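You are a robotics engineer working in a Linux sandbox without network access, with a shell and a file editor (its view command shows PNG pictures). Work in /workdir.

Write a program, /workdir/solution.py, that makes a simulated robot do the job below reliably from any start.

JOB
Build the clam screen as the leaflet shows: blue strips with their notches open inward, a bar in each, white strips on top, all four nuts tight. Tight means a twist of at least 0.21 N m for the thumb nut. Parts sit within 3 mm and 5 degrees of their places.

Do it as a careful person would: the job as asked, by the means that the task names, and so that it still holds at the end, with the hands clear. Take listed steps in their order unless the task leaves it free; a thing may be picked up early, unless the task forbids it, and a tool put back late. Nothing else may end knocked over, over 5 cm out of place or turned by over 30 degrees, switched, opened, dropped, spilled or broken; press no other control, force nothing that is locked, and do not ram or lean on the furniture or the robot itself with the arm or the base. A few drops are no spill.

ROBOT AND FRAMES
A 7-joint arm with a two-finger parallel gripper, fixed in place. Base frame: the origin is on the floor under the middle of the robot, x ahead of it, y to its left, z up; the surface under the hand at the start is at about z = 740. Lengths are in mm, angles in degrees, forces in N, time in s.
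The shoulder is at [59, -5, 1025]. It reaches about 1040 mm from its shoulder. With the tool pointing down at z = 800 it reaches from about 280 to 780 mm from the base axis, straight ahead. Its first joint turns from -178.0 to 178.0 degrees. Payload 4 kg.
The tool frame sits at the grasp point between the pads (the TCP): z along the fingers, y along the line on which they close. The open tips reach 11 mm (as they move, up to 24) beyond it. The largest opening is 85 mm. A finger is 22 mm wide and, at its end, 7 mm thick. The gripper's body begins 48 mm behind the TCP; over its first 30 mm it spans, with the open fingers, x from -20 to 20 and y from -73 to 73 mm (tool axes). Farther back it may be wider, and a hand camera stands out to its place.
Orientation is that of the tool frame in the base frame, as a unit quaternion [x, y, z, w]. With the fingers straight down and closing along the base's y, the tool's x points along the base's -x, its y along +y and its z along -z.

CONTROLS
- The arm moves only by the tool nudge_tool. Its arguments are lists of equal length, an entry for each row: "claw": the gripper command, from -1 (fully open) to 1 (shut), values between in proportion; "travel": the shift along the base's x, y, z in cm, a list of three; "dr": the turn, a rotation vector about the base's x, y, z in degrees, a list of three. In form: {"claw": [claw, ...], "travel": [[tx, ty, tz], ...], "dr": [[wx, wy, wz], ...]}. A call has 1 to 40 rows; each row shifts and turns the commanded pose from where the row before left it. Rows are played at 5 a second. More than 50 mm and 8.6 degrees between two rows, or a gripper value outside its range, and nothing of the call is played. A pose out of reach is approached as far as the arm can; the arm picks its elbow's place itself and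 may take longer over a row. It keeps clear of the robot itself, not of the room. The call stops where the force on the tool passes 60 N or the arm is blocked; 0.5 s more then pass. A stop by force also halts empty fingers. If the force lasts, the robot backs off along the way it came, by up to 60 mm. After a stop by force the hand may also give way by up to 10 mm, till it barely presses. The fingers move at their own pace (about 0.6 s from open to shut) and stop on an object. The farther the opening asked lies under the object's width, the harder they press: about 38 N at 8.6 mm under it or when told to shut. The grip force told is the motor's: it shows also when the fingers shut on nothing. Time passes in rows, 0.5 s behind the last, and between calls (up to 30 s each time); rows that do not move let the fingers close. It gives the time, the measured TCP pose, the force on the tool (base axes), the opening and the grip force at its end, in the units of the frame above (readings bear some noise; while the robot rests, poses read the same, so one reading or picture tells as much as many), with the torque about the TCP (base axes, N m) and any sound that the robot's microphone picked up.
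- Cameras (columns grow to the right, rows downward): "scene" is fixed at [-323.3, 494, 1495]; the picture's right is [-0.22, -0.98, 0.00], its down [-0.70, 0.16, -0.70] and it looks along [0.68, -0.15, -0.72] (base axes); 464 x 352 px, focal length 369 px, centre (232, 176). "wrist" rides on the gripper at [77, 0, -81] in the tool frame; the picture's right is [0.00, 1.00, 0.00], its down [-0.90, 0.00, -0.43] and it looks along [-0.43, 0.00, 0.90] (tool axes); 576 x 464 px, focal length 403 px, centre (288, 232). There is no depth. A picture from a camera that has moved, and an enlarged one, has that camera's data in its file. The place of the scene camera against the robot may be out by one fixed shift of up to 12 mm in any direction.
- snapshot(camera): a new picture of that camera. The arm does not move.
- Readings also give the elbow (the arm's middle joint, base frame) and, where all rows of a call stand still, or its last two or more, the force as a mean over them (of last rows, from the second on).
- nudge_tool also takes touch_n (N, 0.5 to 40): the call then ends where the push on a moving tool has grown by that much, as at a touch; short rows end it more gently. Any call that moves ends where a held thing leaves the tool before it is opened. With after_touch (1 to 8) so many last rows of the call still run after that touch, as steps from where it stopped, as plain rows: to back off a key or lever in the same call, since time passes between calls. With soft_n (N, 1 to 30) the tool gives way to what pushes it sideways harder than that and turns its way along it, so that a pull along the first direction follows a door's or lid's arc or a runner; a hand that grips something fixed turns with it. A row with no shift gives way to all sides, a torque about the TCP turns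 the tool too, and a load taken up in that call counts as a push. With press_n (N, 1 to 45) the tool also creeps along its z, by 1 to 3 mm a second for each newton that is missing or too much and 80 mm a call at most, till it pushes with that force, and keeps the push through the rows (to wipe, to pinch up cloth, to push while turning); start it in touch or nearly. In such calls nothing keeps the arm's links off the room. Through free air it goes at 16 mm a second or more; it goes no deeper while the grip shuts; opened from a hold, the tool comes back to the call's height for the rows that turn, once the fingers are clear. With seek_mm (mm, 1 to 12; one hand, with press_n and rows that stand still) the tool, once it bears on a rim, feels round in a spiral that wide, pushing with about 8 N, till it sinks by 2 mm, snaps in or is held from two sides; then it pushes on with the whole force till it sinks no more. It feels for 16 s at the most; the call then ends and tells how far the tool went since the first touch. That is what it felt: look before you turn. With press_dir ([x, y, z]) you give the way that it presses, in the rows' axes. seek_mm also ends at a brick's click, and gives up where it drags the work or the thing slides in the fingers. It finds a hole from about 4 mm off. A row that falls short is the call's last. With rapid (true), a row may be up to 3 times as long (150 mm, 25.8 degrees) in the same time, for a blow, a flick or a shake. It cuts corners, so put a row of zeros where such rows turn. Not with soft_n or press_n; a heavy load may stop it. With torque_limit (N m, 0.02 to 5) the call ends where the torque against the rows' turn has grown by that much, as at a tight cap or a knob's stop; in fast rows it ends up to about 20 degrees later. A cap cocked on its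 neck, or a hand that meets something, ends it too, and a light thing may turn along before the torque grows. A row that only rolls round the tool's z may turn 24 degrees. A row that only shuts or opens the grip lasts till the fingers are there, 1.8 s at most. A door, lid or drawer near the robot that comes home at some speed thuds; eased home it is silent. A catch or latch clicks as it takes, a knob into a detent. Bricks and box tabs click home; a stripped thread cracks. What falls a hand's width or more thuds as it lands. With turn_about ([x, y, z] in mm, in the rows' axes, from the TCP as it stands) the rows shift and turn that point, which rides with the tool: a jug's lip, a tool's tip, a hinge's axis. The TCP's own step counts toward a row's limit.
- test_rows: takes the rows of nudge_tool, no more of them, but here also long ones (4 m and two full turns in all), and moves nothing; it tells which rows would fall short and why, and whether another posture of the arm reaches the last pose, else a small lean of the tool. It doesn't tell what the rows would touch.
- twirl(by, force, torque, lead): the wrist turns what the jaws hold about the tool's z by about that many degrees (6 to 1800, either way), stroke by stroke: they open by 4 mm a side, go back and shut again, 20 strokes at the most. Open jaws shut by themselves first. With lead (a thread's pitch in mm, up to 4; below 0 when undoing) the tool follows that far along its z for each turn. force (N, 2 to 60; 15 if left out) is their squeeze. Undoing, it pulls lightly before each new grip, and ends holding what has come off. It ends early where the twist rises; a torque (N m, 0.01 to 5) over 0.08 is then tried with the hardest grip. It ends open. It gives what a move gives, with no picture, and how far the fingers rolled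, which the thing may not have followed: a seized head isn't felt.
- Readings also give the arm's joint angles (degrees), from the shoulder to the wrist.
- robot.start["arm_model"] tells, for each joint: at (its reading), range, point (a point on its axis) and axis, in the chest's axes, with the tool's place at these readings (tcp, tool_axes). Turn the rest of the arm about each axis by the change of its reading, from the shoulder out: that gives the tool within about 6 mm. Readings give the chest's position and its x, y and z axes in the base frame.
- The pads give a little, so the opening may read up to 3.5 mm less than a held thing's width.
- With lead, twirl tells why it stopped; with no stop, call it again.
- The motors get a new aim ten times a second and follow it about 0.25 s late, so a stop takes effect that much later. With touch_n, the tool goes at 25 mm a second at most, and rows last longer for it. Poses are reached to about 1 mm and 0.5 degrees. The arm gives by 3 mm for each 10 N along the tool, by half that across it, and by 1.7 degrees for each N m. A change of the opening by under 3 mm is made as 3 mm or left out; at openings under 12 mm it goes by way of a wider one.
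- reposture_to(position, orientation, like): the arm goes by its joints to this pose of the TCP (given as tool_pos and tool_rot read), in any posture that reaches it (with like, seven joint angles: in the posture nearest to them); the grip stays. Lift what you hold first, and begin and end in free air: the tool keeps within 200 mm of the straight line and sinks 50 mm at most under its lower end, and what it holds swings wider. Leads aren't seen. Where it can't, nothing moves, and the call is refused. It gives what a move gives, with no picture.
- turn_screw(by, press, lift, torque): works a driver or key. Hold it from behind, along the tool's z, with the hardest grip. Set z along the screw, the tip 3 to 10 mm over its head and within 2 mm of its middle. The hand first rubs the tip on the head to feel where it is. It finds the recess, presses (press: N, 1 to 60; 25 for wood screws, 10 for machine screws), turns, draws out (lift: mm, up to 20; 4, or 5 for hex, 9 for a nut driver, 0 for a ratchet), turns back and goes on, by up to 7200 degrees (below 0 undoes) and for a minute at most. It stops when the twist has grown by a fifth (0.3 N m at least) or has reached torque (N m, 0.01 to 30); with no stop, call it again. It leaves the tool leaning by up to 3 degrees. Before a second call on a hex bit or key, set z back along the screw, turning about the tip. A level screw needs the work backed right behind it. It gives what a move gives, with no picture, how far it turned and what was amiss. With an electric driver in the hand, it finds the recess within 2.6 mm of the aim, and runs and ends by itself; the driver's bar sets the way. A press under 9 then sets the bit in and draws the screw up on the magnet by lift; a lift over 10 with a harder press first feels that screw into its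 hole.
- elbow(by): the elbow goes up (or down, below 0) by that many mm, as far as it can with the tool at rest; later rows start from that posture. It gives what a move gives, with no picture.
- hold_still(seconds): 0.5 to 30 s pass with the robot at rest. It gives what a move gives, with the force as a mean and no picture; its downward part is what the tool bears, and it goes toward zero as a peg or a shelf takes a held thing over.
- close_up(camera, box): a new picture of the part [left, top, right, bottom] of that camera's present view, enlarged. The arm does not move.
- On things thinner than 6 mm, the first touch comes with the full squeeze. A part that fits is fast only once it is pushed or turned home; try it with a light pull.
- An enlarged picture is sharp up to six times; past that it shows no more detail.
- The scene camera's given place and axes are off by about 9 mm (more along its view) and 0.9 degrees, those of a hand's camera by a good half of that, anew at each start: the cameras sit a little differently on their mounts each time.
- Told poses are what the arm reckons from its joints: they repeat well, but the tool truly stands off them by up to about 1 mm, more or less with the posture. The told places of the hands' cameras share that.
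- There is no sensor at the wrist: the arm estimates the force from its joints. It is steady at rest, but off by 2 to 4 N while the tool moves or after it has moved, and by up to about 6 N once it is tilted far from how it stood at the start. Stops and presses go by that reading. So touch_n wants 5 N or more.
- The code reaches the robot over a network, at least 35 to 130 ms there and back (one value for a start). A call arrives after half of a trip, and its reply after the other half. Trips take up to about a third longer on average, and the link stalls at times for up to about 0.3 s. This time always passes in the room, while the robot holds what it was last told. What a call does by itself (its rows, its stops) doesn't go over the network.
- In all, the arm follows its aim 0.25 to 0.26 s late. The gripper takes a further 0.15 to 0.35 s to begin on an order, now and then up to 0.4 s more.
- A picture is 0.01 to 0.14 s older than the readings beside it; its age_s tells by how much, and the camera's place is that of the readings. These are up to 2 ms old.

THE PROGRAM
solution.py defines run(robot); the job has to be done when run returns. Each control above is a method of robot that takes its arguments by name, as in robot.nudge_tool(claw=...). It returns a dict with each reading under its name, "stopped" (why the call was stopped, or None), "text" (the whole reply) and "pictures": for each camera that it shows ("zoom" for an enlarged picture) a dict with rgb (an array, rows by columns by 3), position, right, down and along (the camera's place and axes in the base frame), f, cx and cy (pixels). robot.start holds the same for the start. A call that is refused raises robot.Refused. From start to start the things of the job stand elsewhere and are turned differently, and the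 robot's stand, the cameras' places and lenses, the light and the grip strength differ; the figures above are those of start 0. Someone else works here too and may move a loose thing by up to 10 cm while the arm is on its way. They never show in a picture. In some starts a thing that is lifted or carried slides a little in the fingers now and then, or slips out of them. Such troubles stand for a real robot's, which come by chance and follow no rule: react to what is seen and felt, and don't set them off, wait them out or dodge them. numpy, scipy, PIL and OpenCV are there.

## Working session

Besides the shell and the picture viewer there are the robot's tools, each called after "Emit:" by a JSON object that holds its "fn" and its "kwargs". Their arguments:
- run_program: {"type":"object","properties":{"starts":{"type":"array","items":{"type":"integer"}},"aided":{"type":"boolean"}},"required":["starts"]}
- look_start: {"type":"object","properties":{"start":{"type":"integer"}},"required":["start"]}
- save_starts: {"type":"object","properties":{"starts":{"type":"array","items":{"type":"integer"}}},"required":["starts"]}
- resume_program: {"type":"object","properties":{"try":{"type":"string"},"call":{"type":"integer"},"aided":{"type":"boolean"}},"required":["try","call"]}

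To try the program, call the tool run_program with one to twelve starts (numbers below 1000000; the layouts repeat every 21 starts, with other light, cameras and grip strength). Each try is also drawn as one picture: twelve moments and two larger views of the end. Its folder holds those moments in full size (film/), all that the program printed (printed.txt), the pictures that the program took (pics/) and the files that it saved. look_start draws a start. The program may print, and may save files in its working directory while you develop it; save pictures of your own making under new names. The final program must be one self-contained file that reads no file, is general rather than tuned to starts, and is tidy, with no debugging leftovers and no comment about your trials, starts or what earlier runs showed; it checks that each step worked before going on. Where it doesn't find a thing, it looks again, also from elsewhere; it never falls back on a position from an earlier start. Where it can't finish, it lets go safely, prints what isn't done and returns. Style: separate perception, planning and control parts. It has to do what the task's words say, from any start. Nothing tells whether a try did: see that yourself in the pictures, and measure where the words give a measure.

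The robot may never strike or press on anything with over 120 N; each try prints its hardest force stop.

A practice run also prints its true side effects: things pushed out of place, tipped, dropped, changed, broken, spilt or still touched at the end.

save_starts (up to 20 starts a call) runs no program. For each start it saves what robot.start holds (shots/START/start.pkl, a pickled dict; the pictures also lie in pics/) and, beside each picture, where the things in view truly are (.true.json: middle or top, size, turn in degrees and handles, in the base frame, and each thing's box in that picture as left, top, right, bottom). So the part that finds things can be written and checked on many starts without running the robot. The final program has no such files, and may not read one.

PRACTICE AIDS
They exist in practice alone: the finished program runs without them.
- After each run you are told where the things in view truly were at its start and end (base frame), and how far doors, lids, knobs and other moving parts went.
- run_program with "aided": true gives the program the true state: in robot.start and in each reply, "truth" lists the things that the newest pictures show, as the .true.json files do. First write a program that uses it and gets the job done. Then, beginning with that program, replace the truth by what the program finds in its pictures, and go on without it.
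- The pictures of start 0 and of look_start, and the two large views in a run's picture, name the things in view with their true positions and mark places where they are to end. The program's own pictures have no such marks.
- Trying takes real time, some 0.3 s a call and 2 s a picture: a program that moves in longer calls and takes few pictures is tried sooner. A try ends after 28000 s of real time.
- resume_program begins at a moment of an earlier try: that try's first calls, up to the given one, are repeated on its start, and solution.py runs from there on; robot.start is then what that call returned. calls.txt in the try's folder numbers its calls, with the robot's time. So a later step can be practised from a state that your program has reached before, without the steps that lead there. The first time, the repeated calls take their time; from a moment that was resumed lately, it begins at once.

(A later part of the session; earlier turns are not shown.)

```bash
cd /workdir && wc -l src/*.py && cat src/00_head.py src/50_build.py
```

```text
   245 src/00_head.py
   302 src/10_view.py
   468 src/20_gauge.py
   469 src/30_plan.py
   125 src/40_arm.py
   557 src/50_build.py
  2166 total
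"""Builds the clam screen: blue strips, eight bars, white strips, four thumb nuts.

The parts are dimensions, geometry, perception (Chart, Gauge, Eye), planning
(Planner), control (Arm) and the job itself (Builder). Lengths are in mm and
angles in degrees. A part's own x runs along it, its z points up, and its
origin is the middle of its underside.
"""
import contextlib
import copy
import itertools
from dataclasses import dataclass
from functools import cached_property

import cv2
import numpy as np
from scipy.optimize import minimize
from scipy.spatial import ConvexHull
from scipy.spatial.transform import Rotation

# ---------------------------------------------------------------- dimensions

TABLE = 740.0

FRAME_HALF = (166.0, 100.0)
RAIL_INNER, RAIL_TOP = 70.0, 20.0
PLATE_INNER, PLATE_TOP = 162.0, 34.0
STUD_X, STUD_Y = 143.0, 85.0
STUD_SHOULDER, STUD_TOP = 41.0, 57.5

SIZE = {
    "blue": (316.0, 22.0, 15.2),
    "white": (316.0, 22.0, 10.0),
    "bar": (183.0, 10.0, 10.0),
    "nut": (28.0, 28.0, 17.0),
}
COUNT = {"blue": 2, "bar": 8, "white": 2, "nut": 4}
SEAT = {"blue": 20.0, "bar": 25.0, "white": 35.2, "nut": 45.2}
STRIP_HOLE, NUT_HOLE = 3.65, 3.2
TOOTH_TOP, TEETH_END = 13.0, 122.0
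NOTCHES = (np.arange(8) - 3.5) * 31.0
RACK_LIFT, RACK_RAIL = 5.0, 56.0
NUT_ENTRY, THREAD = 6.0, 1.0
HUB, WHEEL = (8.3, 0.0, 5.0), (12.8, 5.0, 16.5)  # the nut's two discs: radius, underside, top
LEAFLET_HALF, LEAFLET_DEPTH, LEAFLET_TOP = 215.0, 157.0, 267.0

FULL_OPENING = 85.0
UP = np.array([0.0, 0.0, 1.0])


class Trouble(Exception):
    """A step did not work out; looking again and retrying may mend it."""


class Slip(Trouble):
    """The held part has left the fingers."""


class Shortfall(Trouble):
    """The arm didn't get to the pose that it was sent to."""


class DeadEnd(Exception):
    """There is no point in trying again."""


# ------------------------------------------------------------------ geometry

def wrap(angle, period=360.0):
    return (angle + period / 2) % period - period / 2


def unit(heading):
    a = np.radians(heading)
    return np.stack([np.cos(a), np.sin(a), np.zeros_like(a)], -1)


def bearing(vector):
    return float(np.degrees(np.arctan2(vector[1], vector[0])))


def span(a, b):
    """Level distance between two points."""
    return float(np.hypot(a[0] - b[0], a[1] - b[1]))


def euler(axes, *angles):
    return Rotation.from_euler(axes, angles if len(angles) > 1 else angles[0],
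                               degrees=True).as_matrix()


def lattice(xs, ys, zs):
    """All points with these coordinates, as rows."""
    axes = np.meshgrid(xs, ys, zs, indexing="ij")
    return np.stack(axes, -1).reshape(-1, 3).astype(float)


def plan_grid(xs, ys, z):
    """Points on a level, as an array of one row for each x."""
    return lattice(xs, ys, z).reshape(len(xs), len(ys), 3)


def nut_outline():
    """Points on the edges of the nut's hub and wheel."""
    spokes = unit(np.arange(0.0, 360.0, 15.0))
    return np.vstack([radius * spokes + z * UP for radius, *heights in (HUB, WHEEL) for z in heights])


class Pose:
    """A rigid placement; calling it maps its own points to the outer frame."""

    def __init__(self, p=(0, 0, 0), R=np.eye(3)):
        self.p = np.array(p, float)
        self.R = np.array(R, float)

    @staticmethod
    def level(x=0.0, y=0.0, z=0.0, heading=0.0):
        return Pose((x, y, z), euler("z", heading))

    @staticmethod
    def step(six):
        """From a shift and a rotation vector."""
        return Pose(six[:3], Rotation.from_rotvec(six[3:], degrees=True).as_matrix())

    def __call__(self, points):
        return np.asarray(points, float) @ self.R.T + self.p

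    def __matmul__(self, other):
        return Pose(self(other.p), self.R @ other.R)

    @property
    def inverse(self):
        return Pose(-self.p @ self.R, self.R.T)

    @property
    def heading(self):
        return bearing(self.R[:, 0])

    @property
    def tilt(self):
        return float(np.degrees(np.arccos(np.clip(self.R[2, 2], -1, 1))))

    def moved(self, shift):
        return Pose(self.p + shift, self.R)

    def at_height(self, z):
        return Pose((self.p[0], self.p[1], z), self.R)

    def turn_to(self, other):
        return Rotation.from_matrix(other.R @ self.R.T).as_rotvec(degrees=True)

    def toward(self, other, share):
        turn = Rotation.from_rotvec(share * self.turn_to(other), degrees=True)
        return Pose(self.p + share * (other.p - self.p), turn.as_matrix() @ self.R)


@dataclass
class Box:
    pose: Pose
    low: tuple
    high: tuple

    def distances(self, points):
        """How far each point lies outside it; negative within."""
        local = self.pose.inverse(points)
        gap = np.maximum(self.low - local, local - self.high)
        return np.linalg.norm(np.maximum(gap, 0), axis=-1) + np.minimum(gap.max(-1), 0)

    def distance(self, points):
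        return float(self.distances(points).min())

    def outline(self, margin=0.0, count=9):
        """Points along its four edges in x, with a margin on all sides but the lower."""
        (x0, y0, z0), (x1, y1, z1) = np.subtract(self.low, (margin, margin, 0)), np.add(self.high, margin)
        return self.pose(lattice(np.linspace(x0, x1, count), (y0, y1), (z0, z1)))


def frame_area(frame, margin=0.0):
    x, y = np.add(FRAME_HALF, margin)
    return Box(frame, (-x, -y, -50), (x, y, 50))


def end_plates(frame):
    return [Box(frame @ Pose.level(heading=heading), (PLATE_INNER, -FRAME_HALF[1], 0), (*FRAME_HALF, PLATE_TOP))
            for heading in (0, 180)]


def bare_steel(frame):
    """The parts of the frame that the strips leave in sight."""
    return end_plates(frame) + [
        Box(frame @ Pose.level(heading=heading), (-FRAME_HALF[0], y, 0), (FRAME_HALF[0], y + 3, RAIL_TOP))
        for heading in (0, 180) for y in (RAIL_INNER, FRAME_HALF[1] - 3)]


@dataclass(eq=False)
class Part:
    """A loose, held or fitted part; wall is the closed side of a blue strip in its own y."""
    kind: str
    pose: Pose
    wall: int = 0
    score: float = 1.0

    def at(self, pose):
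        return Part(self.kind, pose, self.wall, self.score)

    def within(self, outer):
        return self.at(outer @ self.pose)

    def turned(self, angle):
        """The same part, described with its x pointing another way."""
        wall = self.wall if angle == 0 else -self.wall
        return Part(self.kind, self.pose @ Pose.level(heading=angle), wall, self.score)

    @property
    def overturned(self):
        """Whether it is a blue strip that, looked at closely, doesn't show its notches from above."""
        return self.kind == "blue" and not self.wall

    @property
    def box(self):
        length, width, height = SIZE[self.kind]
        return Box(self.pose, (-length / 2, -width / 2, 0), (length / 2, width / 2, height))

    @property
    def axis(self):
        """The two ends of the line through its middle."""
        length, _, height = SIZE[self.kind]
        return self.pose(lattice((-length / 2, length / 2), 0, height / 2))

    def outline(self, margin=0.0, count=9):
        return self.box.outline(margin, count)


FINGERS_DOWN = np.diag([1.0, -1.0, -1.0])


def hand_pose(p, heading, pitch=0.0, roll=0.0):
    """The tool pointing down, camera toward heading; pitch swings the fingers that way."""
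    return Pose(p, euler("ZXY", heading, roll, -pitch) @ FINGERS_DOWN)


def hand_angles(pose):
    heading, roll, pitch = Rotation.from_matrix(pose.R @ FINGERS_DOWN).as_euler("ZXY", degrees=True)
    return heading, -pitch, roll


# ------------------------------------------------------------------- the job

GRIP_WIDTH = {"blue": 22.0, "white": 22.0, "bar": 10.0, "nut": 26.5}
NUT_TORQUE, NUT_TORQUE_LEAST = 0.4, 0.28
ROLLING = ((0, 7), (6, 8), (14, 14), (23, 19), (33, 23), (44, 25))  # a fingertip's way over a strip: ahead, up
WALL_SHOWN = 1.8  # how much of the blue wall a seated bar leaves in sight, at the least


class Builder:
    """Carries out the leaflet's steps and checks each of them."""

    def __init__(self, robot):
        self.arm = Arm(robot)
        self.eye = Eye(robot, self.arm)
        self.scene = Scene()
        self.reach = Reach(robot.start)
        self.planner = Planner(self.scene, self.eye, self.reach)
        self.todo = seats()
        self.site = None      # where the frame was found to be within reach
        self.held = None      # the part in the fingers, in the tool's axes
        self.origin = None    # the tool's pose when it was taken off the table
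        self.seat = None      # its seat, turned the way that it goes in
        self.lost = None      # a part that has fallen, about where it should be
        self.attempt = 0      # how often the present step has failed
        self.shaken = False   # whether something has fallen on the frame since its bars were checked
        self.placed = False   # whether a part has been left on the seat that is next to do

    def build(self):
        self.get_bearings()
        while self.todo:
            self.retry(self.fit, 12)
            self.scene.fitted.append(self.todo.pop(0))
            self.placed = False

    def retry(self, step, times):
        for self.attempt in range(times):
            try:
                return step()
            except Trouble as trouble:
                self.recover(trouble)
                if self.attempt == times - 1:
                    raise

    def recover(self, trouble):
        """Takes note of a lost part, and lets go of anything that was caught by mistake."""
        if isinstance(trouble, Slip) and self.held:
            part, self.held = self.held.within(self.arm.pose), None
            self.placed = part.kind == self.todo[0].kind and span(part.pose.p, self.scene.frame(self.todo[0].pose.p)) < 10
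            if not self.placed:
                self.lost = part.at(Pose.level(*part.pose.p[:2], TABLE, part.pose.heading))
        if not self.held and self.arm.pose.p[2] < TRANSIT - 3 and self.arm.opening == 0:
            self.arm.grip(self.arm.width + 12)

    # looking

    def travel(self, goal, opening=None):
        arm = self.arm
        routes = self.planner.routes(arm.aim, arm.joints[6], goal, max(arm.width, opening or 0), self.held)
        first = next(routes)
        route = first if arm.passes(first) else next(filter(arm.passes, routes), first)
        try:
            arm.follow(route, opening)
        except Shortfall:
            self.reach.shortfalls.append(goal)
            raise

    def look_from(self, tool):
        """A view from this pose, or from as near as the arm gets; high up, a poor posture is mended first."""
        try:
            self.travel(tool, None if self.held else FULL_OPENING)
            hampered = self.arm.contorted
        except Shortfall:
            hampered = True
        if hampered and not self.held and self.arm.pose.p[2] > TRANSIT + 60:
            self.arm.straighten(self.reach.joints(tool))
        return self.eye.look()

    def look_at(self, points, distance, slants=()):
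        """A view of these points; from another place each time that the step is tried again."""
        heading, distance = self.arm.pose.heading + 25 * self.attempt, distance * (1 + 0.06 * (self.attempt % 3))
        return self.look_from(self.planner.viewpoint(points, distance, heading, slants, self.held))

    def survey(self, shift=0.0):
        return [self.look_from(self.reach.pose(np.add(stance, (-shift, -shift, 0, 0, 0, 0)))) for stance in SURVEY]

    def get_bearings(self):
        """Finds everything, and learns from the frame how the camera sits on the hand."""
        views = []
        for shift in (0, 14, 7):
            views += self.survey(shift)
            self.eye.tie_to_arm(views)
            if self.scene.note_fixtures(views):
                break
        else:
            raise Trouble("can't find the frame and the leaflet")
        self.retry(self.calibrate, 6)
        frame = self.scene.frame
        self.scene.note_fixtures(views)
        self.scene.frame = frame
        for view in views:
            self.scene.note_parts(view)
        self.scene.note_covered_table()

    def calibrate(self):
        views = [self.spot_frame()]
        for tool in self.planner.calibration_poses():
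            views.append(self.look_from(tool))
            self.scene.frame = self.eye.calibrate(views, self.scene.frame, (14, 8, 4, 2, 1) if len(views) < 4 else (4, 2, 1))
        self.eye.tie_to_arm(views)

    def spot_frame(self):
        """Looks at the whole frame, following it if it has been moved."""
        for distance, within in ((330, 120), (420, 200), (480, 400)):
            known = self.scene.frame
            view = self.look_at(known(lattice(*[(-half, half) for half in FRAME_HALF], RAIL_TOP)), distance)
            view = view.without([self.held.within(view.tool)] if self.held else [])
            for _, pose in Chart(view, self.scene.inset).find("frame", known.p, within)[:1]:
                self.scene.frame = Pose.level(*pose.p[:2], TABLE, known.heading + wrap(pose.heading - known.heading, 180))
                if span(pose.p, known.p) < 30:
                    return view
        raise Trouble("can't find the frame")

    def find_frame(self):
        view = self.spot_frame()
        self.scene.frame = Gauge(view).frame(self.scene.frame, self.scene.covers, 4.0)
        return view

    # the frame

    def frame_in_reach(self):
        """Whether all work on the frame can be done where it is; once that is so, a slight shift doesn't count."""
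        frame, site = self.scene.frame, self.site
        if site and span(frame.p, site.p) < 8 and abs(site.turn_to(frame)[2]) < 2:
            return True
        self.site = frame if self.planner.workable(frame) else None
        return self.site is not None

    def bring_frame_in_reach(self):
        for _ in range(10):
            if self.frame_in_reach():
                return
            self.clear_or_draw()
        raise DeadEnd("can't bring the frame within reach")

    def clear_or_draw(self):
        """Takes one nut out of the frame's way or, if none is, draws the frame nearer."""
        goal = self.planner.frame_move()
        blocking = self.planner.in_the_way(goal)
        if blocking and not self.held:
            nuts = [nut for nut in self.look_for(blocking[0]) if span(nut.pose.p, blocking[0].pose.p) < 25]
            if not nuts:
                return
            self.pick(nuts, None)
        if self.held:
            self.scene.loose.append(self.set_down(goal))
            return
        self.scene.note_parts(self.find_frame())
        if self.planner.in_the_way(goal):
            return
        hold, width, place = self.planner.frame_hold(goal)
        tool = self.scene.frame @ hold
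        self.travel(tool.moved(40 * UP), width + 16)
< truncated lines 416-490 >
...      raise Trouble(f"the fingers met something beside the {part.kind} part")
        if rest > 2:
            arm.move(arm.aim.at_height(arm.pose.p[2]))
        if not -3.5 < arm.grip(0) - GRIP_WIDTH[part.kind] < 2.5:
            raise Trouble(f"missed the {part.kind} part")
        return part.at(grasp.hold.moved(rest * UP).inverse)

    def gauge_held(self, view):
        """Measures how the held part sits. Across the pads it can only be in the middle, and a bar in line."""
        grip = Gauge(view).part(self.held.within(view.tool), held=True).inverse @ view.tool
        x, y, z = grip.p
        if abs(y) > 3:
            raise Trouble(f"the {self.held.kind} part sits askew in the fingers")
        turn = self.held.pose.R.T if self.held.kind == "bar" else grip.R
        self.held = self.held.at(Pose((x, 0, z), turn).inverse)

    def let_go(self, opening):
        self.arm.grip(opening)
        self.held = None

    def set_down(self, frame):
        """Puts the held part on a free spot, off the frame's way to this place, or else back where it lay."""
        place = self.planner.free_spot(self.held, frame)
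        tool = place @ self.held.pose.inverse if place else self.origin
        self.travel(tool.moved(HOVER * UP))
        self.arm.lower_to(tool.p[2] - 2, pace=3)
        part = self.held.within(tool)
        self.let_go(OPENINGS[part.kind][0 if part.kind == "nut" else -1])
        return part.at(Pose.level(*part.pose.p[:2], TABLE, part.pose.heading))

    # fallen parts

    def retrieve(self):
        """Finds where the lost part has landed, and moves it till it lies the right way up and in the open."""
        for _ in range(6):
            sightings = self.sight_lost()
            part = locate(sightings)
            if part is None:
                break
            flat = self.scene.lying_flat([view for view, _ in sightings], part)
            if flat and self.planner.can_take(flat, self.todo[0] if flat.kind == self.todo[0].kind else None):
                self.scene.loose.append(flat)
                break
            if part.kind == "nut":
                self.right_nut(part)
            else:
                self.lay_out(part, overturned=bool(flat and flat.overturned))
        self.lost = None

    def sight_lost(self):
        """Views of the lost part from above and from its sides, each with the part as seen; none if it isn't near."""
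        view = self.look_at(self.lost.outline(80), 340)
        first = self.scene.stranger_in(view, self.lost.kind, self.lost.pose.p, 170)
        if first is None:
            return []
        self.lost, sightings = first, [(view, first)]
        self.shaken |= frame_area(self.scene.frame).distance(first.outline()) < 20
        for side in (0, 120, 240) if first.kind == "nut" else (90, 270):
            view = self.look_at(first.outline(20), 240, [unit(first.pose.heading + side)])
            if part := self.scene.stranger_in(view, first.kind, first.pose.p, 36):
                sightings.append((view, part))
        return sightings

    def right_nut(self, nut):
        """Takes a fallen nut, and sets it down with the hand swung so that it tips toward upright."""
        tool, opening, pitch = self.planner.righting_grasp(nut)
        self.grab(nut, tool, opening)
        swung = hand_pose(self.origin.p, hand_angles(self.origin)[0], pitch)
        points = (swung @ self.held.pose)(nut_outline())
        lowest = min(points[:, 2].min(), swung(finger_points(self.arm.width))[:, 2].min() - 2)
        self.held = nut.at(swung.inverse @ Pose.level(*points.mean(0)[:2], lowest, swung.heading))
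        self.lost = self.set_down(self.scene.frame)

    def lay_out(self, part, overturned):
        """Moves a strip or bar into the open. A pad then rolls a strip toward its -y if it doesn't lie right."""
        self.grab(part, *self.planner.rough_grasp(part))
        on_side = part.kind != "bar" and self.arm.width < GRIP_WIDTH[part.kind] - 4
        self.lost = self.set_down(self.scene.frame)
        if overturned or on_side:
            start = self.arm.aim.moved((TABLE - self.arm.aim(finger_points(self.arm.width))[:, 2].min()) * UP)
            self.arm.feel(*(start.moved(self.lost.pose.R @ (0, -ahead, up)) for ahead, up in ROLLING), pace=3)
            self.planner.failed_picks.clear()

    def grab(self, part, tool, opening):
        """Takes hold of a part whose pose is only roughly known, reaching deeper after each miss."""
        room = tool(finger_points(GRIP_WIDTH[part.kind]))[:, 2].min() - TABLE - 1
        deeper = min(1 + 3 * self.planner.misses_on(part), room)
        self.planner.failed_picks.append(tool)
        self.travel(tool.at_height(max(TRANSIT, tool.p[2] + HOVER)), opening)
        self.arm.lower_to(tool.p[2] - deeper)
        if self.arm.pose.p[2] > tool.p[2] + 12 or not 6 < self.arm.grip(0) < GRIP_WIDTH[part.kind] + 5:
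            raise Trouble(f"missed the fallen {part.kind} part")
        self.origin = self.arm.pose
        self.held = part.within(self.origin.inverse)
        self.arm.rise(30, pace=8)

    # fitting parts

    def fit(self):
        """Fills the next seat. Further attempts look for the frame anew, and some take a fresh grip."""
        seat = self.todo[0]
        if self.attempt:
            self.find_frame()
        if self.held and (self.attempt % 3 == 2 or self.lost or not self.frame_in_reach()):
            self.lost = self.set_down(self.scene.frame)
        if self.lost:
            self.retrieve()
            self.find_frame()
        self.bring_frame_in_reach()
        insert, finish = {"bar": (self.seat_bar, self.check_bar), "nut": (self.seat_nut, self.tighten)}.get(
            seat.kind, (self.seat_strip, self.check_strip))
        if not self.placed:
            if not self.held:
                if self.shaken and seat.kind == "white":
                    self.review_bars()
                self.fetch(seat)
            self.line_up()
            insert()
            self.placed = True
        finish(seat)

    def tool_for(self, place):
        """The tool's pose that puts the held part at this place in the frame's axes."""
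        return self.scene.frame @ place @ self.held.pose.inverse

    def line_up(self):
        """Measures the held part and the frame in one picture."""
        self.travel(self.tool_for(beside(self.seat)))
        view = self.eye.look()
        self.gauge_held(view)
        self.scene.frame = Gauge(view).frame(self.scene.frame, self.scene.covers + [self.held.within(view.tool)])

    def hover(self, height):
        """Holds the part exactly over its seat, with its underside this far above the table."""
        mark = self.held.pose((STUD_X if self.held.kind in ("blue", "white") else 0, 0, 0))
        self.arm.settle(self.tool_for(self.seat.pose.at_height(height)), mark)

    def underside(self):
        """How high the held part is above the table."""
        return (self.arm.pose @ self.held.pose).p[2] - TABLE

    def lower_held(self, height, pace=4.0, force=Arm.TOUCH):
        self.arm.lower_to(self.arm.pose.p[2] + height - self.underside(), pace, force)

    def work_down(self, height):
        """Lowers the held strip, circling where a hole catches; returns whether both got down to this height."""
        holes = lattice((-STUD_X, STUD_X), 0, 0)
        for attempt in range(5):
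            if attempt:
                self.arm.circle()
            self.lower_held(min(height, self.underside() - 1), pace=2, force=7)
            view = self.eye.look()
            self.gauge_held(view)
            if self.held.within(view.tool).pose(holes)[:, 2].max() < TABLE + height + 3:
                return True
        return False

    def work_home(self):
        """Works the held strip over the studs' shoulders; if one end stays up, lifts it level again.

        A hole that rests on a shoulder only tips the strip in the fingers, too slightly to be felt or seen.
        """
        home = SEAT[self.seat.kind]
        self.work_down(STUD_SHOULDER - 5.5)
        self.arm.circle()
        self.lower_held(home - 1, force=10)
        if self.underside() < home + 4:
            return True
        self.gauge_held(self.eye.look())
        self.arm.move(self.tool_for(self.seat.pose.at_height(STUD_SHOULDER + 3)), pace=4)
        self.gauge_held(self.eye.look())
        return False

    def seat_strip(self):
        self.hover(STUD_TOP + 4)
        if not self.work_down(STUD_TOP - 8):
            raise Trouble("the strip didn't pass over both studs")
        if not any(self.work_home() for _ in range(3)):
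            raise Trouble("the strip catches on a stud's shoulder")
        if self.seat.kind == "blue":
            outward = self.scene.frame.R[:, 1] * np.sign(self.seat.pose.p[1])
            self.arm.feel(self.arm.aim.moved(1.2 * outward), pace=0.6)
        self.let_go(36)

    def seat_bar(self):
        self.hover(SEAT["bar"] + 14)
        self.lower_held(SEAT["bar"] - 3, pace=3)
        if self.underside() > SEAT["bar"] + 2.2:
            self.arm.sway(3 * self.scene.frame.R[:, 1])
        if self.underside() > SEAT["bar"] + 3:
            raise Trouble("the bar didn't drop into its notches")
        self.let_go(22)

    def seat_nut(self):
        """Sets the nut on its stud. Feeling for the stud may draw the frame along."""
        self.hover(STUD_TOP + 4)
        entered = STUD_TOP - NUT_ENTRY + 2.5
        self.lower_held(STUD_TOP - NUT_ENTRY - 3, pace=2)
        if self.underside() > entered:
            self.arm.seek(3)
        if self.underside() > entered:
            raise Trouble("the nut didn't find the stud")
        drawn = self.held.within(self.arm.pose).pose.p - self.scene.frame(self.seat.pose.p)
        self.scene.frame = self.scene.frame.moved(drawn * (1, 1, 0))
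        self.let_go(44)

    # checking and finishing parts

    def missing(self, seat):
        """Notes that the seat is empty after all, and that its part may lie nearby."""
        self.placed, self.lost = False, seat.within(self.scene.frame)
        return Trouble(f"the {seat.kind} part isn't on its seat")

    def take_off(self, part, seat):
        self.pick([part], seat)
        self.placed = False

    def inspect(self, seat, distance, slanted):
        """Looks at a seat; returns a gauge for the picture, and the part as it should lie."""
        part = seat.within(self.scene.frame)
        view = self.look_at(part.outline(8), distance, [side * part.pose.R[:, 1] for side in (-1, 1) if slanted])
        self.scene.frame = Gauge(view).frame(self.scene.frame, self.scene.covers + [part])
        return Gauge(view), seat.within(self.scene.frame)

    def check_strip(self, seat):
        """Sees that the strip lies flat, and makes sure by touch if the picture leaves a doubt."""
        gauge, strip = self.inspect(seat, 240, slanted=True)
        lift = gauge.strip_lift(strip)
        if lift is None:
            raise self.missing(seat)
        if lift > 2 and not any(self.press_home(strip, way) for way in (90, 0, 45, 135)):
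            self.take_off(strip, seat)
            raise Trouble(f"the {seat.kind} strip binds on the studs")

    def press_home(self, strip, way):
        """Presses on a strip's ends and rubs those that hang on a stud; returns whether both were down."""
        down = True
        for x in (22 - STUD_X, STUD_X - 22):
            if self.touch_top(strip.pose((x, 0, SIZE[strip.kind][2])), strip.pose.heading, 14) > 4:
                self.arm.sway(2.5 * unit(strip.pose.heading + way))
                down = False
        return down

    def check_bar(self, seat):
        gauge, bar = self.inspect(seat, 200, slanted=False)
        wall = gauge.wall_beyond(bar)
        if wall is None:
            raise self.missing(seat)
        if wall < WALL_SHOWN:
            self.take_off(bar, seat)
            raise Trouble("the bar rests on a wall")

    def review_bars(self):
        """Checks the bars again while they lie open; one that has been knocked out becomes the next to do."""
        fitted = self.scene.fitted
        for seat in [seat for seat in fitted if seat.kind == "bar" and fitted[-1].kind == "bar"]:
            gauge, bar = self.inspect(seat, 200, slanted=False)
            if (gauge.wall_beyond(bar) or 0) < WALL_SHOWN:
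                fitted.remove(seat)
                self.todo.insert(0, seat)
                self.placed = True
                raise Trouble("a bar has left its notches")
        self.shaken = False

    def touch_top(self, point, heading, force=Arm.TOUCH):
        """Presses the shut fingers down onto a point; returns how far above it they stop."""
        tool = self.planner.upright(point + fingertip(0) * UP, heading)
        self.travel(tool.at_height(TRANSIT), 0)
        self.arm.lower_to(tool.p[2] - 5, force=force)
        return self.arm.pose.p[2] - tool.p[2]

    def tighten(self, seat):
        nut = seat.within(self.scene.frame)
        nut = nut.at(Pose.level(*nut.pose.p, self.arm.pose.heading))
        grip = self.planner.tool_on(nut, 0, 0, 44)
        self.travel((nut.pose @ grip).at_height(TRANSIT), 44)
        try:
            tool = Gauge(self.eye.look()).part(nut, held=False) @ grip
        except Trouble:
            raise self.missing(seat) from None
        self.arm.settle(tool.moved(16 * UP))
        self.arm.lower_to(tool.p[2])
        if self.arm.pose.p[2] > tool.p[2] + 3:
            raise Trouble("the fingers met something beside the nut")
        way = seat.pose.p[2] - SEAT["nut"]
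        if self.screw_down(way) < way - 1.5:
            top = np.r_[tool.p[:2], TABLE + SEAT["nut"] + SIZE["nut"][2]]
            if self.touch_top(top, self.arm.pose.heading) > 3.3:
                raise Trouble("the nut has stuck before reaching the strip")

    def screw_down(self, way):
        """Turns the nut till it is tight; returns how far along the thread the fingers have turned.

        Beyond the nut's whole way they can only be slipping, and the lesser torque will do.
        """
        gone = 0.0
        for _ in range(6):
            turn, tight = self.arm.twirl(NUT_TORQUE if gone < way + 0.6 else NUT_TORQUE_LEAST)
            gone += turn / 360 * THREAD
            if tight:
                return gone
        raise Trouble("the nut doesn't get tight")

    def withdraw(self):
        """Puts down what is still held, and takes the hand up and clear of the work."""
        if self.held:
            self.set_down(self.scene.frame)
        self.travel(self.reach.pose((self.reach.azimuth(self.arm.pose.p), 470, TABLE + 330, 0, 0, 0)))


def run(robot):
    builder = Builder(robot)
    try:
        builder.build()
    except (Trouble, DeadEnd, robot.Refused) as trouble:
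        missing = ", ".join(seat.kind for seat in builder.todo)
        print(f"Not finished: {trouble}. Still to fit: {missing}.")
    try:
        builder.retry(builder.withdraw, 3)
    except (Trouble, robot.Refused) as trouble:
        print(f"Could not withdraw the hand: {trouble}.")
```

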